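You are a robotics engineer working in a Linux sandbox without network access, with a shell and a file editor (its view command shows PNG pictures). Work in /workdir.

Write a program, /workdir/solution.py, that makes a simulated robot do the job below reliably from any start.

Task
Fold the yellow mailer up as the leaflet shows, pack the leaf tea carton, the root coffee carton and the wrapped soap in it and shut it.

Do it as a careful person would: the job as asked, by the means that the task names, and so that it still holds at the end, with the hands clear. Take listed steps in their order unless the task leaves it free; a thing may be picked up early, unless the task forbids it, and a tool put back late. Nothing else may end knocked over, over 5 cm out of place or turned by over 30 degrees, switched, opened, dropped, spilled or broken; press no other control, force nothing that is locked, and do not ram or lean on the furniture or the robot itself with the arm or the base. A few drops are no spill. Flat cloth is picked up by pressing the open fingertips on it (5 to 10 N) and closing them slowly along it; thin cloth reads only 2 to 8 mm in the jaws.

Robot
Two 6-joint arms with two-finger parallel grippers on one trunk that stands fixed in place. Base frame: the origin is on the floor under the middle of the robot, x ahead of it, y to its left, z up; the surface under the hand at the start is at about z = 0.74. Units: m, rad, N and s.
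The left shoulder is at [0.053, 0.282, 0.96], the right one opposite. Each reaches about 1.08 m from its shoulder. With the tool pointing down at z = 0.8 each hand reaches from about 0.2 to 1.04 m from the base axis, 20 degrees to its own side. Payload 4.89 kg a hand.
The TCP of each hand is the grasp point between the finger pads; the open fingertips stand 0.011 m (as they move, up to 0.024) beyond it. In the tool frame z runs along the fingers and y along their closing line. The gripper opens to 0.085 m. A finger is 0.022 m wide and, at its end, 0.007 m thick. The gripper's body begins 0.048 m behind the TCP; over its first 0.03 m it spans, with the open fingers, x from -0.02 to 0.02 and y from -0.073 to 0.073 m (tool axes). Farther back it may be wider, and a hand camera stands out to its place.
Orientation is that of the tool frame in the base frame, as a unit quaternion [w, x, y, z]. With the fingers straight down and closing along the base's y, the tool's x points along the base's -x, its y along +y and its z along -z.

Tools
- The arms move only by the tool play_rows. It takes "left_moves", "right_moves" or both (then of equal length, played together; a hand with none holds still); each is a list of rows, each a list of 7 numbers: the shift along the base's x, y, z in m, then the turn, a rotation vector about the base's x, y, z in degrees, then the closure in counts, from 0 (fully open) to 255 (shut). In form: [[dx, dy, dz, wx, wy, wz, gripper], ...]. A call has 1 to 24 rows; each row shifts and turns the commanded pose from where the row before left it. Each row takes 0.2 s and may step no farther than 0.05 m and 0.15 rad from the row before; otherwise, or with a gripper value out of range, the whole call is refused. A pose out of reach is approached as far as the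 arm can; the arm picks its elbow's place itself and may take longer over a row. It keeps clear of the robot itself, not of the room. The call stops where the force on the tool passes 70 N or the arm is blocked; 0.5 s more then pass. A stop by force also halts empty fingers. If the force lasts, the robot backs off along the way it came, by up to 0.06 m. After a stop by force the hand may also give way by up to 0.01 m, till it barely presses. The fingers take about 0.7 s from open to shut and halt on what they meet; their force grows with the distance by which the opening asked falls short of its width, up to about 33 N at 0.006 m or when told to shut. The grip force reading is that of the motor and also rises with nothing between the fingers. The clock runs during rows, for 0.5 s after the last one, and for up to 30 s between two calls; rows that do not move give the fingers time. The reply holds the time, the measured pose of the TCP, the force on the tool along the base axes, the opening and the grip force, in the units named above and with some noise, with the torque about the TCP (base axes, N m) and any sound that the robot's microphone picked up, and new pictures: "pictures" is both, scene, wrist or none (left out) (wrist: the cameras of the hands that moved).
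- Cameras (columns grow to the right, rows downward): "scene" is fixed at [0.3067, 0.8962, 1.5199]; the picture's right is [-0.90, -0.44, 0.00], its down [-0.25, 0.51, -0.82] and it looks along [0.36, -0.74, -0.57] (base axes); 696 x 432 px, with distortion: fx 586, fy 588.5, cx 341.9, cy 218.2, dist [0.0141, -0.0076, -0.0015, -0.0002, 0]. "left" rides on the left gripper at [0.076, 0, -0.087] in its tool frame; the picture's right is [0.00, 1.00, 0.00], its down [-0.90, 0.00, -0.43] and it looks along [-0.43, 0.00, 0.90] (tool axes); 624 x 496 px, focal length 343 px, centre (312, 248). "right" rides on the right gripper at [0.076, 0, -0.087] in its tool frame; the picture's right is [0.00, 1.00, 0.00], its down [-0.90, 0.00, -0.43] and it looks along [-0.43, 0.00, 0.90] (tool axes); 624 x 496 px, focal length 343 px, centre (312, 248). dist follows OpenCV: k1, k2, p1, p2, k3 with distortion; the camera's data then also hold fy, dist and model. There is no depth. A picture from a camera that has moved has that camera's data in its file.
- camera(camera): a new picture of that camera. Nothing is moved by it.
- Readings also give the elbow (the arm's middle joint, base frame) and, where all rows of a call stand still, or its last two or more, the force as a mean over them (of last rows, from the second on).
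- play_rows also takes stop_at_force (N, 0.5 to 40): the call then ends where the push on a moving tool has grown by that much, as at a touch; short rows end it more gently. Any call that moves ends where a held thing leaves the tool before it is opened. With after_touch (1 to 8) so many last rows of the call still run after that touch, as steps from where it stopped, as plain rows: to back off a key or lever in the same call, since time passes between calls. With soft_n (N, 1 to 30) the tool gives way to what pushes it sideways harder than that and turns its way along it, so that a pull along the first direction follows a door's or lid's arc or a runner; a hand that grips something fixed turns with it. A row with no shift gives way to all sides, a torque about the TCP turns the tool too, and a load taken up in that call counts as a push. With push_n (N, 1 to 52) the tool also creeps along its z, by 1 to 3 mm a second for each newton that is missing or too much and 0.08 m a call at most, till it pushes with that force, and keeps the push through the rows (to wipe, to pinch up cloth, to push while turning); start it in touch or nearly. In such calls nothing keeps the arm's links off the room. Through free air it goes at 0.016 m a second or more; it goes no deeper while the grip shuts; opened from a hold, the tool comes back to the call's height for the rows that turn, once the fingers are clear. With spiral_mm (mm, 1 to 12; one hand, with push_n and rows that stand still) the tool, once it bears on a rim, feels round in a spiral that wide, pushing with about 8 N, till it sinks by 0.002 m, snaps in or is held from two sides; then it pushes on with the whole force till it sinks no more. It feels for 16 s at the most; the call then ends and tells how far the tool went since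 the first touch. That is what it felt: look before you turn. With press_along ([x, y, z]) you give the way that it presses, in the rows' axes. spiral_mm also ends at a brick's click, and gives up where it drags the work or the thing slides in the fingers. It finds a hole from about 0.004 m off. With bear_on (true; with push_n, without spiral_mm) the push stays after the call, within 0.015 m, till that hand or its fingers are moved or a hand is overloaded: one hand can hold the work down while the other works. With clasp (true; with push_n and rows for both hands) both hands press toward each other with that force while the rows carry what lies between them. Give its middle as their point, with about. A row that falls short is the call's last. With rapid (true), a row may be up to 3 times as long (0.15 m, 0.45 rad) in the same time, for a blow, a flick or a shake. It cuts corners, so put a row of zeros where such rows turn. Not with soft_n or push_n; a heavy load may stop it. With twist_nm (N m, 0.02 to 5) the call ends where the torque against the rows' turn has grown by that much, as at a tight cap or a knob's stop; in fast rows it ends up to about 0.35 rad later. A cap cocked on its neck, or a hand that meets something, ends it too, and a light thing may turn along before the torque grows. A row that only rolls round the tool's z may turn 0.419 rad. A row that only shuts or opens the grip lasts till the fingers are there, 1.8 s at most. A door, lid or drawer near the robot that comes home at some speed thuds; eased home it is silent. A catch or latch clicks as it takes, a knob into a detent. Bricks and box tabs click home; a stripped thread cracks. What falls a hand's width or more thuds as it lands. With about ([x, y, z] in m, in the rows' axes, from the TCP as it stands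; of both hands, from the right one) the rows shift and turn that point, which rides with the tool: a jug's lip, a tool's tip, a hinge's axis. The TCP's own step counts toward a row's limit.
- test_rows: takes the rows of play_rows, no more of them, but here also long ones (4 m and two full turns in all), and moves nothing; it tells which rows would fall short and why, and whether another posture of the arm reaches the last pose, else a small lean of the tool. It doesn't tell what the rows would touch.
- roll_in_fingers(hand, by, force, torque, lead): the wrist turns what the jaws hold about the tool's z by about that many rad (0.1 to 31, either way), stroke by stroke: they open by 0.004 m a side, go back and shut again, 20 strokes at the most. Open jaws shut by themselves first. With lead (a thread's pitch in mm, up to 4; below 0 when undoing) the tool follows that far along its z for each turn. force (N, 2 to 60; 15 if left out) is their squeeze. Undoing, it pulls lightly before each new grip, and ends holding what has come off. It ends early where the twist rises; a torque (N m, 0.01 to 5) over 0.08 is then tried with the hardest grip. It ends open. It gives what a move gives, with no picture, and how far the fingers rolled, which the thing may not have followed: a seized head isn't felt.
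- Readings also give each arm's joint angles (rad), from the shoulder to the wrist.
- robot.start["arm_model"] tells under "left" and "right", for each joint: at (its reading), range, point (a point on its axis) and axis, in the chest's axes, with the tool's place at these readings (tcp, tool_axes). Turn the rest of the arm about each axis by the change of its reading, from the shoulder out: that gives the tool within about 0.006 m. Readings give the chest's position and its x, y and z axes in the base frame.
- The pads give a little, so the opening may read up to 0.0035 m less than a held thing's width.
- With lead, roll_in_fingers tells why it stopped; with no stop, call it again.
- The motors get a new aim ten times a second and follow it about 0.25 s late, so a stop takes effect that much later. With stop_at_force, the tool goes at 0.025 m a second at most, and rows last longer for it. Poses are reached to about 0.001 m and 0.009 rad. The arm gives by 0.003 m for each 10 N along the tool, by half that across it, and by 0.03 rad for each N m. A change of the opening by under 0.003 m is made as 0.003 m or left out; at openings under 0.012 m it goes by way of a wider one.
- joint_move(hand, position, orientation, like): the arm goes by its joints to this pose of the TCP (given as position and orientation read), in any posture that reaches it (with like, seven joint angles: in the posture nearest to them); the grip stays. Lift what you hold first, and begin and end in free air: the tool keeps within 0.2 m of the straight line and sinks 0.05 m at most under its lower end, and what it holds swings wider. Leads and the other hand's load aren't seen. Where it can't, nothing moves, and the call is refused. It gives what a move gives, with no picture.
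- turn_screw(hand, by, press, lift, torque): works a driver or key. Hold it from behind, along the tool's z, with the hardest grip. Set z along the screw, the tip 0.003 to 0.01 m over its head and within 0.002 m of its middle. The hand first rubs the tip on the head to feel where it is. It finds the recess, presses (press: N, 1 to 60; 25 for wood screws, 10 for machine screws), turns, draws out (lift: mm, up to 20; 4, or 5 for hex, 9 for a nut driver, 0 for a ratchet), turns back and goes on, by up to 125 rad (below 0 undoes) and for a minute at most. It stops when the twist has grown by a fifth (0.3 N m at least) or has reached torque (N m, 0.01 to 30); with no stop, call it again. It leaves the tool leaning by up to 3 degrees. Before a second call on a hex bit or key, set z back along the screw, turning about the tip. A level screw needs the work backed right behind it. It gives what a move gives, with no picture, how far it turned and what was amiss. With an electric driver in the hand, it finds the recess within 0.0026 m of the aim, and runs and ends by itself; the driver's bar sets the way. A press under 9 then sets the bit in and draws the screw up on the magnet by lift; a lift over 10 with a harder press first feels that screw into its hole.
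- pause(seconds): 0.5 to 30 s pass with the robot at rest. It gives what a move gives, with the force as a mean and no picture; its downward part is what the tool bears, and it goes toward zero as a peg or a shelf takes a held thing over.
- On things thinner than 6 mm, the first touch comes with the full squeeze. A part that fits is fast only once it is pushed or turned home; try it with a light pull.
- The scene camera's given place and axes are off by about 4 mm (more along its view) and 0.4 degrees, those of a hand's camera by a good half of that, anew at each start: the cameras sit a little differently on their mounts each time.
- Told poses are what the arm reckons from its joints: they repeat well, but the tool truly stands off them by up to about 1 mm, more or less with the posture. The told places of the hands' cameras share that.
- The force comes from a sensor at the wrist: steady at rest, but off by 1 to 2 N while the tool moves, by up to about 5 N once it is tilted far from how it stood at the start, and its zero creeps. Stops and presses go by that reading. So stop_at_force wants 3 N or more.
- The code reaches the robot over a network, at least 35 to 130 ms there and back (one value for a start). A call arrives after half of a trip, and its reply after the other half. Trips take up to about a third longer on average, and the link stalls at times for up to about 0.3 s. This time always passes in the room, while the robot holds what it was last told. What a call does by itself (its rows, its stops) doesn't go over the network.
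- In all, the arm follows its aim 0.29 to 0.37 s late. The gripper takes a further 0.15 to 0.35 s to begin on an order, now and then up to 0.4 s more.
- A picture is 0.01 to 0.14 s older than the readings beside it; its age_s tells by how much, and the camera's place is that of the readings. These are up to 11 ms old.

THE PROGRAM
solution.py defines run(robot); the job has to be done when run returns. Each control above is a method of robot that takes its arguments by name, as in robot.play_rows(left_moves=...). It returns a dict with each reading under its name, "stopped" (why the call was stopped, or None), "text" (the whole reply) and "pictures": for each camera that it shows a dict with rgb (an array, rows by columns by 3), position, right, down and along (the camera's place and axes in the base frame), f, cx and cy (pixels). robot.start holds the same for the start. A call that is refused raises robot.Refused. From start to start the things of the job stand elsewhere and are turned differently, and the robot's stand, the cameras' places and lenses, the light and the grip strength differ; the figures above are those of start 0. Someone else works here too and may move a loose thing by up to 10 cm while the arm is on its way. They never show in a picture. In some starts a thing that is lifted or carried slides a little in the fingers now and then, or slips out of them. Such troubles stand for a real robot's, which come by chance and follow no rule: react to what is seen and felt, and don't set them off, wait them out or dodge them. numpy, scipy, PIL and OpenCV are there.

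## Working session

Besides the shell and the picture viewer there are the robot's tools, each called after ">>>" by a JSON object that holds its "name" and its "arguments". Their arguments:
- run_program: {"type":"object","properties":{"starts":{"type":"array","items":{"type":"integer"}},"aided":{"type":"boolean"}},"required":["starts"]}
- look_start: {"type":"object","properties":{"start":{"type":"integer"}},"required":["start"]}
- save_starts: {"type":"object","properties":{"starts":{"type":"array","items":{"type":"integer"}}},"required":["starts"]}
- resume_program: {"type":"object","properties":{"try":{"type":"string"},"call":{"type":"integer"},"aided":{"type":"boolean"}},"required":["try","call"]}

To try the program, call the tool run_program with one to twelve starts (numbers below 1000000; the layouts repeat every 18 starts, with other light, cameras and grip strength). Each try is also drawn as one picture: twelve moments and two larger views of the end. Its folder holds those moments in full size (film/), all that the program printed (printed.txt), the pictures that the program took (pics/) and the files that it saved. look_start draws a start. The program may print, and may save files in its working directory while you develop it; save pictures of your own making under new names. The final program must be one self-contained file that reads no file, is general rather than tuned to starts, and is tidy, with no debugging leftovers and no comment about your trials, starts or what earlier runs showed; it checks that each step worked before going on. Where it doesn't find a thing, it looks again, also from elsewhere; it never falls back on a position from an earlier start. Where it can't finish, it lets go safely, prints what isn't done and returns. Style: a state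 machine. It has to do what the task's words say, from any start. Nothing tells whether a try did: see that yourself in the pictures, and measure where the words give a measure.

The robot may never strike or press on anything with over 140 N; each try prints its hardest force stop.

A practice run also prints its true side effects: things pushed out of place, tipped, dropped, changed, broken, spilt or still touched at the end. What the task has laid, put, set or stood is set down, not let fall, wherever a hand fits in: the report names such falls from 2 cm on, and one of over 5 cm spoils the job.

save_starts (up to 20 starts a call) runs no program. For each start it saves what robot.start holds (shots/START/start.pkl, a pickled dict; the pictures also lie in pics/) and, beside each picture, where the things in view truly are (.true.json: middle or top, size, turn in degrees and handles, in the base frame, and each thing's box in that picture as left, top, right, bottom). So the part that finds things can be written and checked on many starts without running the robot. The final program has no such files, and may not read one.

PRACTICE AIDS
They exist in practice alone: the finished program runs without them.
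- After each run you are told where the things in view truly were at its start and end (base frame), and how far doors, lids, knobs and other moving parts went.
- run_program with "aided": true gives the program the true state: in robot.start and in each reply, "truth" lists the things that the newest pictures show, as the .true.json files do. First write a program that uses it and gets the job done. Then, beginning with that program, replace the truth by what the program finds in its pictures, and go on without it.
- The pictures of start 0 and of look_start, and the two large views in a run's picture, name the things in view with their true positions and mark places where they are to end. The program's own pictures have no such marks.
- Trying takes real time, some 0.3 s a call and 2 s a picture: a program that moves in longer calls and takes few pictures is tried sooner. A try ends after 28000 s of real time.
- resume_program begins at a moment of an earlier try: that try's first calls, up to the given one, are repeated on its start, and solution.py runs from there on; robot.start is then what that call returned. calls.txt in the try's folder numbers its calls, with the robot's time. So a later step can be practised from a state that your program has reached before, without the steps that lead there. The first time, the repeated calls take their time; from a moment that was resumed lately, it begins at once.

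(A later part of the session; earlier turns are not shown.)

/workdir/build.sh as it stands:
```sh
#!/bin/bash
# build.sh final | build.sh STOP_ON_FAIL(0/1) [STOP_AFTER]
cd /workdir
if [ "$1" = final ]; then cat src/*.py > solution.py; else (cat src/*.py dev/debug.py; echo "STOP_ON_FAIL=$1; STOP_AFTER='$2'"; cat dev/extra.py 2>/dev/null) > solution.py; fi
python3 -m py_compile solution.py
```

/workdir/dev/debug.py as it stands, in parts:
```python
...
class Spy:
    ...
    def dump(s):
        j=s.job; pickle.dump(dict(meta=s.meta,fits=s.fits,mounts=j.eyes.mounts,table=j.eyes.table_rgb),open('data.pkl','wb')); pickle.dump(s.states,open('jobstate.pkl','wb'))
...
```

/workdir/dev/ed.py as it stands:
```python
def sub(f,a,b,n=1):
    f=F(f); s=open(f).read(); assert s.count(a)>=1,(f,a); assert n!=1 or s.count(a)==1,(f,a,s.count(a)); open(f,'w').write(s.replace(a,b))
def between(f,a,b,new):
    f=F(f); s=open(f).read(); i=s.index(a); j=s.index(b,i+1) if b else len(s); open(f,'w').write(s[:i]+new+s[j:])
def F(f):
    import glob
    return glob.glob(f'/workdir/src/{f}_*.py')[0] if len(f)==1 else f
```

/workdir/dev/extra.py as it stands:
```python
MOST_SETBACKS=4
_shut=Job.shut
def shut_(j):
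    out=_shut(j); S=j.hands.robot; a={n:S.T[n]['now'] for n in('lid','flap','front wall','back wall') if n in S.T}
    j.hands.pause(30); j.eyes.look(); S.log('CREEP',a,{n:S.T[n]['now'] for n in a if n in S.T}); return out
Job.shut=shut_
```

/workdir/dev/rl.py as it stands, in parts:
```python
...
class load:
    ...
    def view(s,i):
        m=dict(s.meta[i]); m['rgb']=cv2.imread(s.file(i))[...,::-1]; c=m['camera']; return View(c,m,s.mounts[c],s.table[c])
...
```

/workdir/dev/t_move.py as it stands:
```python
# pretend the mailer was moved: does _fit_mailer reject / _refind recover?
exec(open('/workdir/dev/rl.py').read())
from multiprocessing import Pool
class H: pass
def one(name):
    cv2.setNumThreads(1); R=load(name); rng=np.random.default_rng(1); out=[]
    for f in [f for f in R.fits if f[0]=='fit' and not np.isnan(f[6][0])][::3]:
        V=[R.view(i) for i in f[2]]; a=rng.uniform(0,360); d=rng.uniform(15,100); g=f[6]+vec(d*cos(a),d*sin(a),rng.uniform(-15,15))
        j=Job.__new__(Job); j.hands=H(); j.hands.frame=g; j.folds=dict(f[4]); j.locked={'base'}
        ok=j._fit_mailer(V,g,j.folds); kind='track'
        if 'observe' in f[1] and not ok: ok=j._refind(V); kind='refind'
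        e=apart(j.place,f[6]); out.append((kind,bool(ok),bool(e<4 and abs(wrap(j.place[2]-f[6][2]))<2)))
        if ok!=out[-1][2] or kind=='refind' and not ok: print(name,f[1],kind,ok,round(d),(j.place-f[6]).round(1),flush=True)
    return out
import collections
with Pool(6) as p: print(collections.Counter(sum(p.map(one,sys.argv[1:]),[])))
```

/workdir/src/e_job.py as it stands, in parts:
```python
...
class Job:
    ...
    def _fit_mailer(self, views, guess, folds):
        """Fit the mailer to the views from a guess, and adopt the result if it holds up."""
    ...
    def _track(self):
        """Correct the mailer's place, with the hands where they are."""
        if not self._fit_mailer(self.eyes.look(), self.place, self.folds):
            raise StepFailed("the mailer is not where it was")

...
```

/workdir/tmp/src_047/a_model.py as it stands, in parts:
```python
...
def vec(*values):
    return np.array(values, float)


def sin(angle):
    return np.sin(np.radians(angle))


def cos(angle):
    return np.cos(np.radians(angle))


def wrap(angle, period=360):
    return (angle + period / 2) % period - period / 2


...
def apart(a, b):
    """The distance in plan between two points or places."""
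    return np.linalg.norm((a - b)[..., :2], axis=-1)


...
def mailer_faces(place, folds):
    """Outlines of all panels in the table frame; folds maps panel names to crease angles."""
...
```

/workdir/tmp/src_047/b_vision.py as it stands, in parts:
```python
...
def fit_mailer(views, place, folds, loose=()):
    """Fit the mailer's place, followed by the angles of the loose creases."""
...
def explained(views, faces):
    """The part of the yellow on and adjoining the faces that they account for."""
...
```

```bash
cd /workdir && cat > dev/t_move2.py <<'EOF'
exec(open('/workdir/dev/rl.py').read())
from multiprocessing import Pool
def one(name):
    cv2.setNumThreads(1); R=load(name); rng=np.random.default_rng(int(name[-2:])); out=[]
    for f in [f for f in R.fits if f[0]=='fit' and not np.isnan(f[6][0])][1::2]:
        V=[R.view(i) for i in f[2]]; a=rng.uniform(0,360); d=rng.uniform(10,70); g=f[6]+vec(d*cos(a),d*sin(a),rng.uniform(-15,15))
        folds=dict(f[4]); loose=f[5]; seq=[]
        for k in range(4):
            fit=fit_mailer(V,g,folds,loose); p=fit.values[:3]; fo={**folds,**dict(zip(loose,fit.values[3:]))}
            seq.append((np.linalg.norm(p-g),fit.share,explained(V,mailer_faces(p,fo)),apart(p,f[6]),wrap(p[2]-f[6][2]))); 
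            if seq[-1][0]<2: break
            g=p
        out.append((name,f[1],seq))
    return out
with Pool(2) as p: pickle.dump(sum(p.map(one,sys.argv[1:]),[]),open('tmp/move2.pkl','wb'))
EOF
time python3 dev/t_move2.py 47_36 47_38 47_40 47_41 47_43 47_45
python3 - <<'EOF'
import pickle,numpy as np
np.set_printoptions(precision=2,suppress=True,linewidth=200)
D=pickle.load(open('/workdir/tmp/move2.pkl','rb'))
print(len(D))
for n,c,seq in D:
    s=np.array(seq)
    bad=(s[:,3]>4)|(abs(s[:,4])>2); acc=(s[:,1]>=0.12)&(s[:,2]>=0.88)
    if (bad&acc).any(): print(n,c[-45:],*s)
EOF
```

```text
163
47_36 make_room/_observe [28.55  0.24  0.93  6.73  8.17] [11.28  0.89  1.    1.25  0.2 ] [0.   0.89 1.   1.25 0.2 ]
47_36 ears/_once/_fold_ears/_slide/_track [ 5.77  0.24  0.84 55.55  7.88] [ 2.08  0.24  0.85 54.17  6.83] [ 5.91  0.23  0.87 48.74  4.49] [14.36  0.34  0.92 35.07  0.18]
47_36 /_once/_fold_ears/_pin_base/_hold_down/_track [20.37  0.35  0.97  6.32 -1.53] [5.55 0.69 0.98 1.06 0.15] [0.   0.69 0.98 1.06 0.15]
47_36 ears/_once/_fold_ears/_confirm/_observe [ 4.82  0.22  0.75 22.36 -8.56] [17.54  0.4   0.91  6.16 -2.83] [7.08 0.78 0.98 2.05 0.5 ] [0.   0.78 0.98 2.06 0.5 ]
47_36 _wall/_pin_base/_hold_down/_check_hold/_track [ 6.5   0.3   0.98 18.7  -9.28] [ 4.15  0.28  0.99 17.04 -7.07] [ 4.77  0.28  0.99 12.49 -5.69] [12.44  0.79  1.    2.67  0.05]
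47_36 wings/_once/_fold_wing/_confirm/_observe [23.36  0.52  0.94  8.78 -5.79] [11.19  0.86  1.    1.06  0.14] [0.02 0.86 1.   1.08 0.14]
47_38 back_wall/_track [15.    0.46  0.97  6.59 -6.14] [7.69 0.9  1.   2.3  0.01] [0.01 0.9  1.   2.3  0.01]
47_38 front_wall/_slide/_track [ 1.24  0.13  0.94 32.94 -3.26]
47_38 front_wall/_hold_down/_check_hold/_track [11.83  0.2   0.91 40.81 -9.05] [11.62  0.22  0.91 33.01 -8.78] [ 4.13  0.23  0.91 29.12 -7.7 ] [ 3.42  0.22  0.92 27.53 -7.42]
47_38 ears/_once/_fold_ears/_slide/_track [20.72  0.2   0.89 28.47  3.78] [14.49  0.49  0.85 24.7   8.29] [ 9.53  0.46  0.86 20.52  8.82] [ 5.27  0.5   0.86 21.33  8.72]
47_38 ears/_once/_fold_ears/_slide/_track [10.35  0.28  0.92 24.4  -1.2 ] [ 8.18  0.37  0.93 16.6   0.07] [7.31 0.42 0.96 9.3  0.02] [ 8.05  0.51  0.98  1.37 -0.04]
47_38 /_once/_fold_ears/_pin_base/_hold_down/_track [ 7.79  0.17  0.86 30.16 -5.43] [16.55  0.39  0.95 14.61 -0.12] [14.58  0.55  0.97  0.56  0.19] [0.01 0.55 0.97 0.56 0.19]
47_38 pack/_once/_pack_good/_put_in/_track [ 25.51   0.33   0.95  13.06 -10.79] [16.65  0.72  1.    0.84  0.12] [0.14 0.76 1.   0.8  0.26]
47_38 once/_fold_wing/_hold_down/_check_hold/_track [17.25  0.4   0.96 11.35  8.16] [13.71  0.65  0.98  0.24  0.14] [0.07 0.7  1.   0.31 0.12]
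47_40 front_wall/_hold_down/_track [12.9   0.18  0.95 11.75 -5.94] [13.09  0.64  1.    1.07  0.12] [0.06 0.64 1.   1.04 0.14]
47_40 /_once/_fold_ears/_pin_base/_hold_down/_track [37.72  0.34  0.97 10.09 -1.06] [10.35  0.77  1.    0.71  0.28] [0.   0.77 1.   0.71 0.28]
47_40 _ears/_pin_base/_hold_down/_check_hold/_track [11.79  0.15  0.98 14.11 -1.78] [14.91  0.4   1.    0.71  0.2 ] [0.02 0.4  1.   0.73 0.21]
47_40 side_walls/_once/_side_wall/_slide/_track [11.65  0.34  0.97 17.75  0.33] [17.48  0.52  1.    0.61  0.27] [0.55 0.54 1.   0.58 0.26]
47_40 take_stock/_observe [27.81  0.13  0.9  24.94  0.14] [24.67  0.54  1.    0.91  0.22] [0.08 0.54 1.   0.83 0.23]
47_40 _wall/_pin_base/_hold_down/_check_hold/_track [16.09  0.26  0.99 17.13  0.35] [15.67  0.4   1.    1.46  0.32] [1.62 0.42 1.   0.19 0.33]
47_40 flap/_hold_side/_check_hold/_track [16.08  0.08  0.76 30.14 -8.08] [20.01  0.27  0.88 18.11 -0.55] [18.63  0.44  0.97  0.55 -0.49] [ 0.17  0.52  1.    0.56 -0.34]
47_40 shut/_hold_side/_track [21.78  0.33  0.99  8.87 -1.71] [9.   0.52 1.   0.41 0.24] [0.   0.52 1.   0.41 0.24]
47_41 back_wall/_slide/_observe [23.9   0.18  0.91 22.65 -6.88] [24.93  0.93  1.    1.55 -0.02] [ 0.    0.93  1.    1.55 -0.02]
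47_41 back_wall/_confirm/_observe [36.41  0.22  0.81 21.21  7.85] [11.33  0.34  0.91 10.43  4.35] [12.16  0.82  0.97  1.45 -0.31] [ 0.    0.82  0.97  1.45 -0.31]
47_41 front_wall/_slide/_track [29.03  0.44  0.94 11.15 -0.45] [10.95  0.67  0.99  2.21 -0.32] [ 0.    0.67  0.99  2.21 -0.32]
47_41 front_wall/_hold_down/_track [13.3   0.53  0.99  7.83 -0.31] [ 7.03  0.67  0.99  1.83 -0.35] [ 0.    0.67  0.99  1.83 -0.35]
47_41 ears/_once/_fold_ears/_slide/_track [ 4.31  0.2   0.71 26.65  9.48] [13.64  0.3   0.82 14.12  5.02] [9.74 0.38 0.91 5.03 2.67] [5.1  0.5  0.98 0.74 0.21]
47_41 ears/_once/_fold_ears/_slide/_observe [16.3   0.47  0.94 12.2  -3.19] [11.43  0.71  0.97  1.36 -0.12] [ 0.    0.71  0.97  1.36 -0.12]
47_41 _ears/_pin_base/_hold_down/_check_hold/_track [17.62  0.7   0.99  4.17 -0.54] [ 3.1   0.73  0.99  1.83 -0.55] [ 0.    0.73  0.99  1.83 -0.55]
47_41 _ears/_pin_base/_hold_down/_check_hold/_track [34.76  0.4   0.91 33.05  0.23] [33.83  0.83  1.    1.76 -0.09] [ 0.13  0.82  1.    1.77 -0.07]
47_41 wings/_once/_fold_wing/_hold_down/_track [ 9.34  0.06  0.75 61.7   7.91] [23.26  0.11  0.85 51.51 17.01] [ 6.59  0.14  0.87 47.81 11.89] [14.    0.25  0.89 39.76  1.87]
47_43 front_wall/_slide/_track [17.3   0.47  0.98  9.66  0.06] [10.52  0.65  1.    0.88  0.09] [0.   0.65 1.   0.88 0.09]
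47_43 front_wall/_hold_down/_track [ 1.1   0.17  0.91 43.   -0.75]
47_43 ears/_once/_fold_ears/_slide/_track [ 8.87  0.32  0.97 10.61 -0.74] [ 9.6   0.54  0.99  1.88 -0.01] [ 0.09  0.55  0.99  1.85 -0.01]
47_43 /_once/_fold_ears/_pin_base/_hold_down/_track [ 10.64   0.17   0.92  32.86 -11.11] [ 9.05  0.18  0.94 25.33 -8.76] [22.11  0.45  0.98  5.95 -1.77] [ 5.76  0.61  0.98  0.7  -0.04]
47_43 ears/_once/_fold_ears/_confirm/_observe [12.89  0.2   0.74 30.84 -9.71] [11.69  0.24  0.76 19.35 -8.87] [16.05  0.56  0.97  5.33 -1.44] [6.37 0.68 0.98 1.89 0.36]
47_43 _ears/_pin_base/_hold_down/_check_hold/_track [10.91  0.23  0.88 32.03 -8.31] [ 4.59  0.27  0.92 29.22 -5.21] [10.07  0.33  0.96 19.57 -2.31] [16.47  0.61  0.99  3.49 -0.34]
47_43 pack/_once/_pack_good/_put_in/_track [17.79  0.3   0.81 42.93 -1.73] [14.46  0.32  0.88 28.48 -2.18] [ 6.63  0.41  0.89 22.23 -0.14] [ 0.52  0.45  0.85 22.48 -0.18]
47_43 wings/_once/_fold_wing/_confirm/_observe [22.18  0.41  0.91 13.59 -8.22] [15.93  0.77  0.99  1.43  0.68] [0.01 0.77 0.99 1.44 0.69]
47_43 take_stock/_observe [ 9.07  0.03  0.58 59.12  0.42] [ 4.45  0.03  0.57 59.63 -2.1 ] [14.16  0.04  0.69 46.04  1.59] [41.48  0.25  0.96  5.17  2.01]
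47_45 back_wall/_track [22.46  0.43  0.9  28.16  7.56] [13.51  0.52  0.95 15.25  3.8 ] [15.14  0.93  1.    0.85 -0.03] [ 0.    0.93  1.    0.85 -0.03]
47_45 front_wall/_slide/_track [ 5.88  0.07  0.88 36.82 15.14] [ 8.82  0.09  0.9  28.05 14.8 ] [13.38  0.13  0.93 15.48 12.16] [14.76  0.23  0.95  5.54  7.87]
47_45 front_wall/_hold_down/_track [  9.29   0.13   0.9   11.43 -12.95] [ 7.62  0.19  0.91 17.94 -9.26] [ 2.91  0.17  0.91 15.16 -8.51] [ 3.83  0.18  0.92 11.52 -7.56]
47_45 ears/_once/_fold_ears/_slide/_track [ 6.21  0.27  0.9  29.67 -3.06] [10.34  0.37  0.92 20.87 -0.01] [ 5.64  0.41  0.94 15.23  0.14] [10.58  0.47  0.97  4.71  0.07]
47_45 flap/_hold_side/_check_hold/_track [ 9.11  0.32  0.94 34.74 -0.1 ] [35.66  0.88  1.    1.19  0.24] [0.   0.88 1.   1.19 0.24]
real	0m42.243s
user	1m18.666s
sys	0m1.200s
```

```bash
cd /workdir && cat > dev/t_move3.py <<'EOF'
exec(open('/workdir/dev/rl.py').read())
from multiprocessing import Pool
def one(name):
    cv2.setNumThreads(1); R=load(name); out=[]
    for f in [f for f in R.fits if f[0]=='fit' and not np.isnan(f[6][0])]:
        V=[R.view(i) for i in f[2]]; g=f[3]
        folds=dict(f[4]); loose=f[5]; seq=[]
        for k in range(4):
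            fit=fit_mailer(V,g,folds,loose); p=fit.values[:3]; fo={**folds,**dict(zip(loose,fit.values[3:]))}
            seq.append((np.linalg.norm(p-g),fit.share,explained(V,mailer_faces(p,fo)),apart(p,f[6]),wrap(p[2]-f[6][2]))); 
            if seq[-1][0]<3: break
            g=p
        out.append((name,f[1],seq))
    return out
with Pool(2) as p: pickle.dump(sum(p.map(one,sys.argv[1:]),[]),open('tmp/move3.pkl','wb'))
EOF
time python3 dev/t_move3.py 47_{36..47}
python3 - <<'EOF'
import pickle,numpy as np
np.set_printoptions(precision=2,suppress=True,linewidth=200)
D=pickle.load(open('/workdir/tmp/move3.pkl','rb'))
print(len(D), np.bincount([len(s) for _,_,s in D]))
for n,c,seq in sorted(D,key=lambda d:d[2][-1][1]+d[2][-1][2])[:16]: print(n,c[-45:],*np.array(seq))
print()
for n,c,seq in sorted(D,key=lambda d:d[2][-1][2])[:8]: print(n,c[-45:],*np.array(seq))
print()
for n,c,seq in D:
    if len(seq)>2 or seq[-1][3]>4: print(n,c[-45:],*np.array(seq))
EOF
```

```text
657 [  0 582  73   2]
47_42 take_stock/_observe [19.77  0.39  0.64 58.15 -0.28] [ 7.14  0.39  0.67 51.07  0.35] [ 0.01  0.39  0.67 51.07  0.34]
47_42 take_stock/_observe [17.21  0.25  0.76 59.7  -7.5 ] [10.3   0.32  0.8  49.45 -8.41] [ 1.45  0.32  0.81 48.15 -8.27]
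47_40 ears/_once/_fold_ears/_slide/_track [4.13 0.22 0.98 1.   0.69] [1.33 0.25 0.98 0.3  0.25]
47_40 side_walls/_once/_side_wall/_slide/_track [1.93 0.23 1.   0.3  0.22]
47_40 back_wall/_slide/_track [0.3  0.3  1.   0.2  0.28]
47_40 back_wall/_slide/_track [5.97 0.31 1.   0.17 0.17] [0.08 0.31 1.   0.23 0.17]
47_40 front_wall/_slide/_track [0.07 0.32 1.   0.2  0.42]
47_40 front_wall/_slide/_track [2.45 0.34 1.   0.27 0.1 ]
47_40 once/_fold_wing/_hold_down/_check_hold/_track [ 0.84  0.39  1.    1.02 -0.08]
47_40 take_stock/_observe [5.05 0.43 0.97 0.56 0.2 ] [0.   0.43 0.97 0.57 0.2 ]
47_40 _ears/_pin_base/_hold_down/_check_hold/_track [0.68 0.4  1.   0.73 0.21]
47_40 front_wall/_confirm/_observe [1.62 0.44 0.97 0.88 0.24]
47_46 _ears/_pin_base/_hold_down/_check_hold/_track [ 1.44  0.43  0.98  3.41 -0.66]
47_44 front_wall/_slide/_track [0.72 0.42 0.99 0.26 0.08]
47_40 _wall/_pin_base/_hold_down/_check_hold/_track [0.82 0.42 1.   0.19 0.33]
47_44 ears/_once/_fold_ears/_slide/_track [1.89 0.44 0.98 0.79 0.08]

47_42 take_stock/_observe [19.77  0.39  0.64 58.15 -0.28] [ 7.14  0.39  0.67 51.07  0.35] [ 0.01  0.39  0.67 51.07  0.34]
47_42 take_stock/_observe [17.21  0.25  0.76 59.7  -7.5 ] [10.3   0.32  0.8  49.45 -8.41] [ 1.45  0.32  0.81 48.15 -8.27]
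47_46 ears/_once/_fold_ears/_slide/_observe [1.29 0.54 0.92 2.06 0.31]
47_38 ears/_once/_fold_ears/_slide/_observe [1.17 0.53 0.93 0.69 0.15]
47_42 ears/_once/_fold_ears/_confirm/_observe [13.21  0.49  0.88  2.43 -0.7 ] [ 1.33  0.59  0.93  2.06 -0.25]
47_42 rs/_once/_fold_ears/_confirm/_observe/_refind [ 6.13  0.59  0.93  1.87 -0.24] [ 0.11  0.59  0.93  1.97 -0.24]
47_38 ears/_once/_fold_ears/_confirm/_observe [2.62 0.49 0.93 0.88 0.29]
47_46 ears/_once/_fold_ears/_confirm/_observe [ 1.59  0.54  0.94  2.1  -0.03]

47_42 take_stock/_observe [19.77  0.39  0.64 58.15 -0.28] [ 7.14  0.39  0.67 51.07  0.35] [ 0.01  0.39  0.67 51.07  0.34]
47_42 take_stock/_observe [17.21  0.25  0.76 59.7  -7.5 ] [10.3   0.32  0.8  49.45 -8.41] [ 1.45  0.32  0.81 48.15 -8.27]
real	1m17.662s
user	2m23.187s
sys	0m1.640s
```

```bash
cd /workdir && python3 - <<'EOF'
exec(open('dev/ed.py').read())
between('e','    def _fit_mailer(','    def _track(','''    def _fit_mailer(self, views, guess, folds):
        """Fit the mailer to the views from a guess, and adopt the result if it settles and holds up."""
        loose = [name for name in ("back wall", "front wall") if name in folds]
        for _ in range(5):
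            fit = fit_mailer(views, guess, folds, loose)
            shift, guess = np.linalg.norm(fit.values[:3] - guess), fit.values[:3]
            if shift < 3:
                break
        folds = {**folds, **dict(zip(loose, fit.values[3:]))}
        if shift >= 3 or explained(views, mailer_faces(guess, folds)) < max(0.88, 1.11 - fit.share):
            return False
        self.hands.frame, self.folds, self.views = guess, folds, views
        return True

''')
EOF
time python3 dev/t_move.py 47_36 47_38 47_44 47_46 && ./build.sh 0 && cp -r src tmp/src_048
```

```text
47_36 ears/_once/_fold_ears/_slide/_track track True 26 [-21.3   4.7  -6.3]
47_46 side_walls/_once/_side_wall/_pin_base/_hold_down/_check_hold/_track track True 25 [-16.6  -4.1   7.1]
Counter({('track', False, False): 41, ('track', True, True): 25, ('refind', True, True): 6, ('track', True, False): 2})
real	0m21.506s
user	0m40.723s
sys	0m0.336s
```

```bash
cd /workdir && sed -n '/def _fit_mailer/,/def _track/p' src/e_job.py && ls tmp/src_048 && ls runs | tail -3 && tail -8 solution.py
```

```text
    def _fit_mailer(self, views, guess, folds):
        """Fit the mailer to the views from a guess, and adopt the result if it settles and holds up."""
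        loose = [name for name in ("back wall", "front wall") if name in folds]
        for _ in range(5):
            fit = fit_mailer(views, guess, folds, loose)
            shift, guess = np.linalg.norm(fit.values[:3] - guess), fit.values[:3]
            if shift < 3:
                break
        folds = {**folds, **dict(zip(loose, fit.values[3:]))}
        if shift >= 3 or explained(views, mailer_faces(guess, folds)) < max(0.88, 1.11 - fit.share):
            return False
        self.hands.frame, self.folds, self.views = guess, folds, views
        return True

    def _track(self):
a_model.py
b_vision.py
c_hands.py
d_strokes.py
e_job.py
047_start45
047_start46
047_start47
    finally: S.dump()
STOP_ON_FAIL=0; STOP_AFTER=''
MOST_SETBACKS=4
_shut=Job.shut
def shut_(j):
    out=_shut(j); S=j.hands.robot; a={n:S.T[n]['now'] for n in('lid','flap','front wall','back wall') if n in S.T}
    j.hands.pause(30); j.eyes.look(); S.log('CREEP',a,{n:S.T[n]['now'] for n in a if n in S.T}); return out
Job.shut=shut_
```

>>> {"name": "run_program", "arguments": {"starts": [48,49,50,51,52,53,54,56,58,59,60,61], "aided": true}}

```text
start 48: the program ran to its end; ended at 710 s after 414 calls; force stops 0; side effects: none; picture: runs/048_start48/film.png
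truly, at the start (base frame, m): yellow mailer middle [0.746, -0.083, 0.741], turned -100.0 degrees; leaf tea carton middle [0.788, 0.2, 0.75], turned -14.0 degrees; yellow mailer inside top [0.75, -0.084, 0.743], turned -100.0 degrees; root coffee carton middle [0.694, -0.37, 0.75], turned 76.0 degrees; wrapped soap middle [0.904, -0.327, 0.749], turned -179.0 degrees; yellow mailer right inner wall middle [0.711, -0.276, 0.741], turned to 0.0 degrees (shut 90.0, open 0.0); yellow mailer right wall top middle [0.717, -0.243, 0.741], turned to 0.0 degrees (shut 90.0, open 0.0); yellow mailer left front ear middle [0.685, 0.048, 0.741], turned to -0.0 degrees (shut 90.0, open 0.0); yellow mailer right outer wall middle [0.723, -0.21, 0.741], turned to -0.0 degrees (shut 90.0, open 0.0); yellow mailer left inner wall middle [0.78, 0.11, 0.741], turned to 0.0 degrees (shut 90.0, open 0.0); yellow mailer right front ear middle [0.643, -0.185, 0.741], turned to -0.0 degrees (shut 90.0, open 0.0); yellow mailer left wall top middle [0.774, 0.077, 0.741], turned to 0.0 degrees (shut 90.0, open 0.0); crank knob middle [0.722, -0.525, 0.754], turned -90.0 degrees; yellow mailer left outer wall middle [0.768, 0.044, 0.741], turned to -0.0 degrees (shut 90.0, open 0.0); yellow mailer right back ear middle [0.807, -0.215, 0.741], turned to 0.0 degrees (shut 90.0, open 0.0); knurled nut middle [0.812, -0.525, 0.748], turned -90.0 degrees
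truly, at the end (base frame, m): yellow mailer right wall top middle [0.678, -0.171, 0.803], turned to 86.0 degrees (shut 90.0, open 0.0); yellow mailer left wall top middle [0.674, 0.019, 0.802], turned to 94.9 degrees (shut 90.0, open 0.0); yellow mailer right outer wall middle [0.678, -0.174, 0.772], turned to 89.6 degrees (shut 90.0, open 0.0); yellow mailer left outer wall middle [0.674, 0.023, 0.772], turned to 89.6 degrees (shut 90.0, open 0.0); yellow mailer right inner wall middle [0.678, -0.167, 0.773], turned to 93.3 degrees (shut 90.0, open 0.0); yellow mailer left inner wall middle [0.674, 0.016, 0.772], turned to 85.4 degrees (shut 90.0, open 0.0); yellow mailer right lid wing middle [0.679, -0.162, 0.778], turned to 91.0 degrees (shut 90.0, open 0.0); yellow mailer left lid wing middle [0.675, 0.01, 0.778], turned to 93.3 degrees (shut 90.0, open 0.0); yellow mailer lid middle [0.676, -0.076, 0.8], turned to 91.3 degrees (shut 90.0, open 0.0); crank knob middle [0.722, -0.525, 0.754], turned -90.0 degrees; yellow mailer back wall middle [0.729, -0.075, 0.772], turned to 91.2 degrees (shut 90.0, open 0.0); yellow mailer tuck flap middle [0.625, -0.077, 0.771], turned to 88.3 degrees (shut 90.0, open 0.0); yellow mailer front wall middle [0.622, -0.077, 0.772], turned to 89.2 degrees (shut 90.0, open 0.0); knurled nut middle [0.812, -0.525, 0.748], turned -90.0 degrees; mill drawer middle [0.703, -0.605, 0.758], turned -90.0 degrees; mill hopper middle [0.897, -0.58, 0.765], turned -90.0 degrees
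truly, parts that move: yellow mailer right inner wall turns from 90 (shut) to 0 (open) degrees: 0 at the start, 0 to 108.4 on the way, 93.3 at the end; yellow mailer right wall top turns from 90 (shut) to 0 (open) degrees: 0 at the start, -0.1 to 98.2 on the way, 86 at the end; yellow mailer left front ear turns from 90 (shut) to 0 (open) degrees: -0 at the start, -43.6 to 156.1 on the way, 89.5 at the end; yellow mailer right outer wall turns from 90 (shut) to 0 (open) degrees: -0 at the start, -0 to 90 on the way, 89.6 at the end; yellow mailer left inner wall turns from 90 (shut) to 0 (open) degrees: 0 at the start, 0 to 109.1 on the way, 85.4 at the end; yellow mailer right front ear turns from 90 (shut) to 0 (open) degrees: -0 at the start, -43.6 to 158.4 on the way, 89.5 at the end; yellow mailer left wall top turns from 90 (shut) to 0 (open) degrees: 0 at the start, -0.1 to 98.3 on the way, 94.9 at the end; yellow mailer left outer wall turns from 90 (shut) to 0 (open) degrees: -0 at the start, -0 to 90.1 on the way, 89.6 at the end
The mailer is folded, packed and shut.

start 49: the program ran to its end; ended at 792 s after 472 calls; force stops 0; side effects: none; picture: runs/048_start49/film.png
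truly, at the start (base frame, m): yellow mailer middle [0.746, 0.081, 0.741], turned -104.0 degrees; leaf tea carton middle [0.669, 0.309, 0.75], turned 71.0 degrees; yellow mailer inside top [0.75, 0.08, 0.743], turned -104.0 degrees; root coffee carton middle [0.664, -0.228, 0.75], turned -154.0 degrees; wrapped soap middle [0.887, -0.157, 0.749], turned 119.0 degrees; yellow mailer left front ear middle [0.693, 0.216, 0.741], turned to -0.0 degrees (shut 90.0, open 0.0); yellow mailer right inner wall middle [0.7, -0.11, 0.741], turned to 0.0 degrees (shut 90.0, open 0.0); yellow mailer left wall top middle [0.784, 0.239, 0.741], turned to 0.0 degrees (shut 90.0, open 0.0); yellow mailer left outer wall middle [0.776, 0.206, 0.741], turned to -0.0 degrees (shut 90.0, open 0.0); yellow mailer left inner wall middle [0.792, 0.271, 0.741], turned to 0.0 degrees (shut 90.0, open 0.0); yellow mailer right wall top middle [0.708, -0.078, 0.741], turned to 0.0 degrees (shut 90.0, open 0.0); yellow mailer front wall middle [0.664, 0.1, 0.741], turned to 0.0 degrees (shut 90.0, open 0.0); yellow mailer right outer wall middle [0.716, -0.045, 0.741], turned to -0.0 degrees (shut 90.0, open 0.0); crank knob middle [0.722, -0.375, 0.754], turned -90.0 degrees; yellow mailer right back ear middle [0.799, -0.054, 0.741], turned to 0.0 degrees (shut 90.0, open 0.0); yellow mailer right front ear middle [0.637, -0.015, 0.741], turned to -0.0 degrees (shut 90.0, open 0.0)
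truly, at the end (base frame, m): yellow mailer left wall top middle [0.674, 0.173, 0.803], turned to 81.9 degrees (shut 90.0, open 0.0); yellow mailer right wall top middle [0.675, -0.017, 0.802], turned to 94.9 degrees (shut 90.0, open 0.0); yellow mailer left outer wall middle [0.674, 0.176, 0.772], turned to 89.6 degrees (shut 90.0, open 0.0); yellow mailer right outer wall middle [0.675, -0.021, 0.772], turned to 89.6 degrees (shut 90.0, open 0.0); yellow mailer left inner wall middle [0.674, 0.169, 0.773], turned to 97.3 degrees (shut 90.0, open 0.0); yellow mailer right inner wall middle [0.675, -0.014, 0.772], turned to 85.4 degrees (shut 90.0, open 0.0); yellow mailer left lid wing middle [0.675, 0.164, 0.778], turned to 92.1 degrees (shut 90.0, open 0.0); yellow mailer right lid wing middle [0.676, -0.008, 0.778], turned to 93.5 degrees (shut 90.0, open 0.0); yellow mailer lid middle [0.675, 0.078, 0.8], turned to 91.3 degrees (shut 90.0, open 0.0); crank knob middle [0.722, -0.375, 0.754], turned -90.0 degrees; yellow mailer front wall middle [0.62, 0.077, 0.772], turned to 89.2 degrees (shut 90.0, open 0.0); yellow mailer back wall middle [0.728, 0.078, 0.772], turned to 91.2 degrees (shut 90.0, open 0.0); knurled nut middle [0.812, -0.375, 0.748], turned -90.0 degrees; mill drawer middle [0.703, -0.455, 0.758], turned -90.0 degrees; mill hopper middle [0.897, -0.43, 0.765], turned -90.0 degrees
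truly, parts that move: yellow mailer left front ear turns from 90 (shut) to 0 (open) degrees: -0 at the start, -36.1 to 155.6 on the way, 89.5 at the end; yellow mailer right inner wall turns from 90 (shut) to 0 (open) degrees: 0 at the start, 0 to 107.2 on the way, 85.4 at the end; yellow mailer left wall top turns from 90 (shut) to 0 (open) degrees: 0 at the start, -0.1 to 98.4 on the way, 81.9 at the end; yellow mailer left outer wall turns from 90 (shut) to 0 (open) degrees: -0 at the start, -0 to 90 on the way, 89.6 at the end; yellow mailer left inner wall turns from 90 (shut) to 0 (open) degrees: 0 at the start, 0 to 109.1 on the way, 97.3 at the end; yellow mailer right wall top turns from 90 (shut) to 0 (open) degrees: 0 at the start, -0.1 to 98.7 on the way, 94.9 at the end; yellow mailer front wall turns from 90 (shut) to 0 (open) degrees: 0 at the start, -2.9 to 149.1 on the way, 89.2 at the end; yellow mailer right outer wall turns from 90 (shut) to 0 (open) degrees: -0 at the start, -0 to 90.4 on the way, 89.6 at the end
Setback while making room for the blank: the leaf tea carton slipped out of the fingers.
The mailer is folded, packed and shut.

start 50: the program ran to its end; ended at 769 s after 447 calls; force stops 0; side effects: none; picture: runs/048_start50/film.png
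truly, at the start (base frame, m): yellow mailer middle [0.767, 0.013, 0.741], turned -114.0 degrees; leaf tea carton middle [0.71, 0.298, 0.75], turned 81.0 degrees; yellow mailer inside top [0.771, 0.011, 0.743], turned -114.0 degrees; root coffee carton middle [0.721, -0.274, 0.75], turned -60.0 degrees; wrapped soap middle [0.881, -0.254, 0.749], turned -94.0 degrees; yellow mailer left front ear middle [0.738, 0.155, 0.741], turned to -0.0 degrees (shut 90.0, open 0.0); crank knob middle [0.772, -0.425, 0.754], turned -90.0 degrees; yellow mailer front wall middle [0.69, 0.047, 0.741], turned to 0.0 degrees (shut 90.0, open 0.0); yellow mailer right inner wall middle [0.689, -0.167, 0.741], turned to 0.0 degrees (shut 90.0, open 0.0); yellow mailer right wall top middle [0.702, -0.136, 0.741], turned to 0.0 degrees (shut 90.0, open 0.0); mill drawer middle [0.753, -0.505, 0.758], turned -90.0 degrees; yellow mailer left outer wall middle [0.819, 0.131, 0.741], turned to -0.0 degrees (shut 90.0, open 0.0); yellow mailer left wall top middle [0.832, 0.162, 0.741], turned to 0.0 degrees (shut 90.0, open 0.0); yellow mailer left inner wall middle [0.845, 0.193, 0.741], turned to 0.0 degrees (shut 90.0, open 0.0); yellow mailer right outer wall middle [0.715, -0.105, 0.741], turned to -0.0 degrees (shut 90.0, open 0.0); knurled nut middle [0.862, -0.425, 0.748], turned -90.0 degrees
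truly, at the end (base frame, m): yellow mailer right wall top middle [0.724, -0.088, 0.802], turned to 95.0 degrees (shut 90.0, open 0.0); yellow mailer left wall top middle [0.725, 0.102, 0.803], turned to 81.5 degrees (shut 90.0, open 0.0); yellow mailer right outer wall middle [0.724, -0.091, 0.772], turned to 89.6 degrees (shut 90.0, open 0.0); yellow mailer left outer wall middle [0.725, 0.106, 0.772], turned to 89.6 degrees (shut 90.0, open 0.0); yellow mailer right inner wall middle [0.724, -0.085, 0.772], turned to 85.4 degrees (shut 90.0, open 0.0); yellow mailer right lid wing middle [0.725, -0.079, 0.778], turned to 92.1 degrees (shut 90.0, open 0.0); yellow mailer left inner wall middle [0.725, 0.099, 0.774], turned to 97.8 degrees (shut 90.0, open 0.0); yellow mailer left lid wing middle [0.726, 0.093, 0.778], turned to 92.8 degrees (shut 90.0, open 0.0); crank knob middle [0.772, -0.425, 0.754], turned -90.0 degrees; yellow mailer lid middle [0.725, 0.007, 0.8], turned to 91.3 degrees (shut 90.0, open 0.0); yellow mailer back wall middle [0.778, 0.007, 0.772], turned to 91.2 degrees (shut 90.0, open 0.0); yellow mailer tuck flap middle [0.673, 0.007, 0.771], turned to 88.3 degrees (shut 90.0, open 0.0); yellow mailer front wall middle [0.67, 0.007, 0.772], turned to 89.2 degrees (shut 90.0, open 0.0); knurled nut middle [0.862, -0.425, 0.748], turned -90.0 degrees; mill drawer middle [0.753, -0.505, 0.758], turned -90.0 degrees; mill hopper middle [0.947, -0.48, 0.765], turned -90.0 degrees
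truly, parts that move: yellow mailer left front ear turns from 90 (shut) to 0 (open) degrees: -0 at the start, -36.7 to 159.2 on the way, 89.5 at the end; yellow mailer front wall turns from 90 (shut) to 0 (open) degrees: 0 at the start, -2.8 to 149.2 on the way, 89.2 at the end; yellow mailer right inner wall turns from 90 (shut) to 0 (open) degrees: 0 at the start, 0 to 107.1 on the way, 85.4 at the end; yellow mailer right wall top turns from 90 (shut) to 0 (open) degrees: 0 at the start, -0.1 to 98.9 on the way, 95 at the end; yellow mailer left outer wall turns from 90 (shut) to 0 (open) degrees: -0 at the start, -0 to 90.4 on the way, 89.6 at the end; yellow mailer left wall top turns from 90 (shut) to 0 (open) degrees: 0 at the start, -0.1 to 99 on the way, 81.5 at the end; yellow mailer left inner wall turns from 90 (shut) to 0 (open) degrees: 0 at the start, 0 to 108.8 on the way, 97.8 at the end; yellow mailer right outer wall turns from 90 (shut) to 0 (open) degrees: -0 at the start, -0 to 90.3 on the way, 89.6 at the end
The mailer is folded, packed and shut.

start 51: the program ran to its end; ended at 758 s after 451 calls; force stops 0; side effects: none; picture: runs/048_start51/film.png
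truly, at the start (base frame, m): yellow mailer middle [0.704, 0.074, 0.741], turned -71.0 degrees; leaf tea carton middle [0.772, 0.347, 0.75], turned -105.0 degrees; yellow mailer inside top [0.707, 0.075, 0.743], turned -71.0 degrees; root coffee carton middle [0.721, -0.262, 0.75], turned -152.0 degrees; wrapped soap middle [0.829, -0.247, 0.749], turned 138.0 degrees; yellow mailer left inner wall middle [0.64, 0.259, 0.741], turned to 0.0 degrees (shut 90.0, open 0.0); yellow mailer left wall top middle [0.651, 0.228, 0.741], turned to 0.0 degrees (shut 90.0, open 0.0); yellow mailer left outer wall middle [0.662, 0.196, 0.741], turned to -0.0 degrees (shut 90.0, open 0.0); crank knob middle [0.722, -0.425, 0.754], turned -90.0 degrees; yellow mailer left back ear middle [0.744, 0.213, 0.741], turned to 0.0 degrees (shut 90.0, open 0.0); yellow mailer left front ear middle [0.586, 0.159, 0.741], turned to -0.0 degrees (shut 90.0, open 0.0); mill drawer middle [0.703, -0.505, 0.758], turned -90.0 degrees; knurled nut middle [0.812, -0.425, 0.748], turned -90.0 degrees; yellow mailer left lid wing middle [0.827, 0.232, 0.741], turned to 0.0 degrees (shut 90.0, open 0.0); yellow mailer back wall middle [0.784, 0.101, 0.741], turned to -0.0 degrees (shut 90.0, open 0.0); yellow mailer front wall middle [0.624, 0.046, 0.741], turned to -0.0 degrees (shut 90.0, open 0.0)
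truly, at the end (base frame, m): yellow mailer middle [0.673, 0.063, 0.742], turned -90.0 degrees; yellow mailer left wall top middle [0.673, 0.159, 0.803], turned to 85.0 degrees (shut 90.0, open 0.0); yellow mailer right wall top middle [0.672, -0.032, 0.802], turned to 94.9 degrees (shut 90.0, open 0.0); yellow mailer left outer wall middle [0.673, 0.162, 0.772], turned to 89.6 degrees (shut 90.0, open 0.0); yellow mailer right outer wall middle [0.672, -0.035, 0.772], turned to 89.6 degrees (shut 90.0, open 0.0); yellow mailer left inner wall middle [0.673, 0.155, 0.773], turned to 94.3 degrees (shut 90.0, open 0.0); yellow mailer right lid wing middle [0.673, -0.024, 0.778], turned to 88.0 degrees (shut 90.0, open 0.0); yellow mailer right inner wall middle [0.672, -0.028, 0.772], turned to 85.4 degrees (shut 90.0, open 0.0); yellow mailer left lid wing middle [0.674, 0.149, 0.778], turned to 94.5 degrees (shut 90.0, open 0.0); yellow mailer lid middle [0.673, 0.063, 0.8], turned to 91.3 degrees (shut 90.0, open 0.0); yellow mailer tuck flap middle [0.621, 0.064, 0.771], turned to 88.3 degrees (shut 90.0, open 0.0); yellow mailer front wall middle [0.618, 0.064, 0.772], turned to 89.2 degrees (shut 90.0, open 0.0); yellow mailer back wall middle [0.726, 0.063, 0.772], turned to 91.2 degrees (shut 90.0, open 0.0); crank knob middle [0.722, -0.425, 0.754], turned -90.0 degrees; knurled nut middle [0.812, -0.425, 0.748], turned -90.0 degrees; mill drawer middle [0.703, -0.505, 0.758], turned -90.0 degrees
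truly, parts that move: yellow mailer left inner wall turns from 90 (shut) to 0 (open) degrees: 0 at the start, 0 to 108.9 on the way, 94.3 at the end; yellow mailer left wall top turns from 90 (shut) to 0 (open) degrees: 0 at the start, -0.1 to 95.2 on the way, 85 at the end; yellow mailer left outer wall turns from 90 (shut) to 0 (open) degrees: -0 at the start, -0 to 90 on the way, 89.6 at the end; yellow mailer left back ear turns from 90 (shut) to 0 (open) degrees: 0 at the start, -54.5 to 155 on the way, 89.5 at the end; yellow mailer left front ear turns from 90 (shut) to 0 (open) degrees: -0 at the start, -29.2 to 157.3 on the way, 89.5 at the end; yellow mailer left lid wing turns from 90 (shut) to 0 (open) degrees: 0 at the start, -2.6 to 162.2 on the way, 94.5 at the end; yellow mailer back wall turns from 90 (shut) to 0 (open) degrees: -0 at the start, -0.3 to 153.8 on the way, 91.2 at the end; yellow mailer front wall turns from 90 (shut) to 0 (open) degrees: -0 at the start, -2.8 to 147.5 on the way, 89.2 at the end
The mailer is folded, packed and shut.

start 52: the program ran to its end; ended at 765 s after 440 calls; force stops 0; side effects: none; picture: runs/048_start52/film.png
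truly, at the start (base frame, m): yellow mailer middle [0.734, -0.038, 0.741], turned -111.0 degrees; leaf tea carton middle [0.732, 0.34, 0.75], turned -123.0 degrees; yellow mailer inside top [0.738, -0.039, 0.743], turned -111.0 degrees; root coffee carton middle [0.674, -0.37, 0.75], turned 125.0 degrees; wrapped soap middle [0.795, -0.288, 0.749], turned -99.0 degrees; yellow mailer left front ear middle [0.699, 0.103, 0.741], turned to -0.0 degrees (shut 90.0, open 0.0); yellow mailer front wall middle [0.656, -0.008, 0.741], turned to 0.0 degrees (shut 90.0, open 0.0); yellow mailer right inner wall middle [0.664, -0.221, 0.741], turned to 0.0 degrees (shut 90.0, open 0.0); yellow mailer right wall top middle [0.676, -0.19, 0.741], turned to 0.0 degrees (shut 90.0, open 0.0); yellow mailer right outer wall middle [0.688, -0.158, 0.741], turned to -0.0 degrees (shut 90.0, open 0.0); yellow mailer left outer wall middle [0.78, 0.083, 0.741], turned to -0.0 degrees (shut 90.0, open 0.0); yellow mailer right front ear middle [0.614, -0.119, 0.741], turned to -0.0 degrees (shut 90.0, open 0.0); yellow mailer left wall top middle [0.792, 0.114, 0.741], turned to 0.0 degrees (shut 90.0, open 0.0); yellow mailer left inner wall middle [0.804, 0.145, 0.741], turned to 0.0 degrees (shut 90.0, open 0.0); yellow mailer right back ear middle [0.77, -0.178, 0.741], turned to 0.0 degrees (shut 90.0, open 0.0); yellow mailer right lid wing middle [0.852, -0.2, 0.741], turned to 0.0 degrees (shut 90.0, open 0.0)
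truly, at the end (base frame, m): yellow mailer left wall top middle [0.686, 0.068, 0.802], turned to 93.9 degrees (shut 90.0, open 0.0); yellow mailer right wall top middle [0.678, -0.123, 0.803], turned to 83.1 degrees (shut 90.0, open 0.0); yellow mailer left outer wall middle [0.686, 0.071, 0.772], turned to 89.6 degrees (shut 90.0, open 0.0); yellow mailer right outer wall middle [0.678, -0.126, 0.772], turned to 89.6 degrees (shut 90.0, open 0.0); yellow mailer left lid wing middle [0.687, 0.059, 0.778], turned to 89.9 degrees (shut 90.0, open 0.0); yellow mailer right inner wall middle [0.679, -0.119, 0.773], turned to 96.2 degrees (shut 90.0, open 0.0); yellow mailer left inner wall middle [0.686, 0.064, 0.772], turned to 85.5 degrees (shut 90.0, open 0.0); yellow mailer right lid wing middle [0.68, -0.113, 0.778], turned to 94.4 degrees (shut 90.0, open 0.0); yellow mailer lid middle [0.683, -0.027, 0.8], turned to 91.3 degrees (shut 90.0, open 0.0); yellow mailer tuck flap middle [0.631, -0.025, 0.771], turned to 88.3 degrees (shut 90.0, open 0.0); yellow mailer front wall middle [0.628, -0.025, 0.772], turned to 89.2 degrees (shut 90.0, open 0.0); yellow mailer back wall middle [0.736, -0.03, 0.772], turned to 91.2 degrees (shut 90.0, open 0.0); crank knob middle [0.722, -0.525, 0.754], turned -90.0 degrees; knurled nut middle [0.812, -0.525, 0.748], turned -90.0 degrees; mill drawer middle [0.703, -0.605, 0.758], turned -90.0 degrees; mill hopper middle [0.897, -0.58, 0.765], turned -90.0 degrees
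truly, parts that move: yellow mailer left front ear turns from 90 (shut) to 0 (open) degrees: -0 at the start, -36.9 to 157 on the way, 89.5 at the end; yellow mailer front wall turns from 90 (shut) to 0 (open) degrees: 0 at the start, -2.9 to 149.3 on the way, 89.2 at the end; yellow mailer right inner wall turns from 90 (shut) to 0 (open) degrees: 0 at the start, 0 to 106.6 on the way, 96.2 at the end; yellow mailer right wall top turns from 90 (shut) to 0 (open) degrees: 0 at the start, -0.1 to 98 on the way, 83.1 at the end; yellow mailer right outer wall turns from 90 (shut) to 0 (open) degrees: -0 at the start, -0 to 90.1 on the way, 89.6 at the end; yellow mailer left outer wall turns from 90 (shut) to 0 (open) degrees: -0 at the start, -0 to 90.4 on the way, 89.6 at the end; yellow mailer right front ear turns from 90 (shut) to 0 (open) degrees: -0 at the start, -36.9 to 153.3 on the way, 89.5 at the end; yellow mailer left wall top turns from 90 (shut) to 0 (open) degrees: 0 at the start, -0.2 to 98.6 on the way, 93.9 at the end
The mailer is folded, packed and shut.

start 53: the program ran to its end; ended at 753 s after 446 calls; force stops 0; side effects: none; picture: runs/048_start53/film.png
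truly, at the start (base frame, m): yellow mailer middle [0.728, -0.003, 0.741], turned -84.0 degrees; leaf tea carton middle [0.75, 0.333, 0.75], turned 145.0 degrees; yellow mailer inside top [0.732, -0.003, 0.743], turned -84.0 degrees; root coffee carton middle [0.865, -0.213, 0.75], turned -11.0 degrees; wrapped soap middle [0.835, -0.32, 0.749], turned -129.0 degrees; yellow mailer left front ear middle [0.633, 0.106, 0.741], turned to -0.0 degrees (shut 90.0, open 0.0); yellow mailer left inner wall middle [0.707, 0.192, 0.741], turned to 0.0 degrees (shut 90.0, open 0.0); yellow mailer left wall top middle [0.711, 0.159, 0.741], turned to 0.0 degrees (shut 90.0, open 0.0); yellow mailer left outer wall middle [0.714, 0.125, 0.741], turned to -0.0 degrees (shut 90.0, open 0.0); yellow mailer right front ear middle [0.658, -0.13, 0.741], turned to -0.0 degrees (shut 90.0, open 0.0); yellow mailer right inner wall middle [0.749, -0.198, 0.741], turned to 0.0 degrees (shut 90.0, open 0.0); yellow mailer right wall top middle [0.745, -0.165, 0.741], turned to 0.0 degrees (shut 90.0, open 0.0); yellow mailer left back ear middle [0.798, 0.124, 0.741], turned to 0.0 degrees (shut 90.0, open 0.0); yellow mailer right outer wall middle [0.741, -0.131, 0.741], turned to -0.0 degrees (shut 90.0, open 0.0); yellow mailer front wall middle [0.644, -0.012, 0.741], turned to -0.0 degrees (shut 90.0, open 0.0); crank knob middle [0.772, -0.475, 0.754], turned -90.0 degrees
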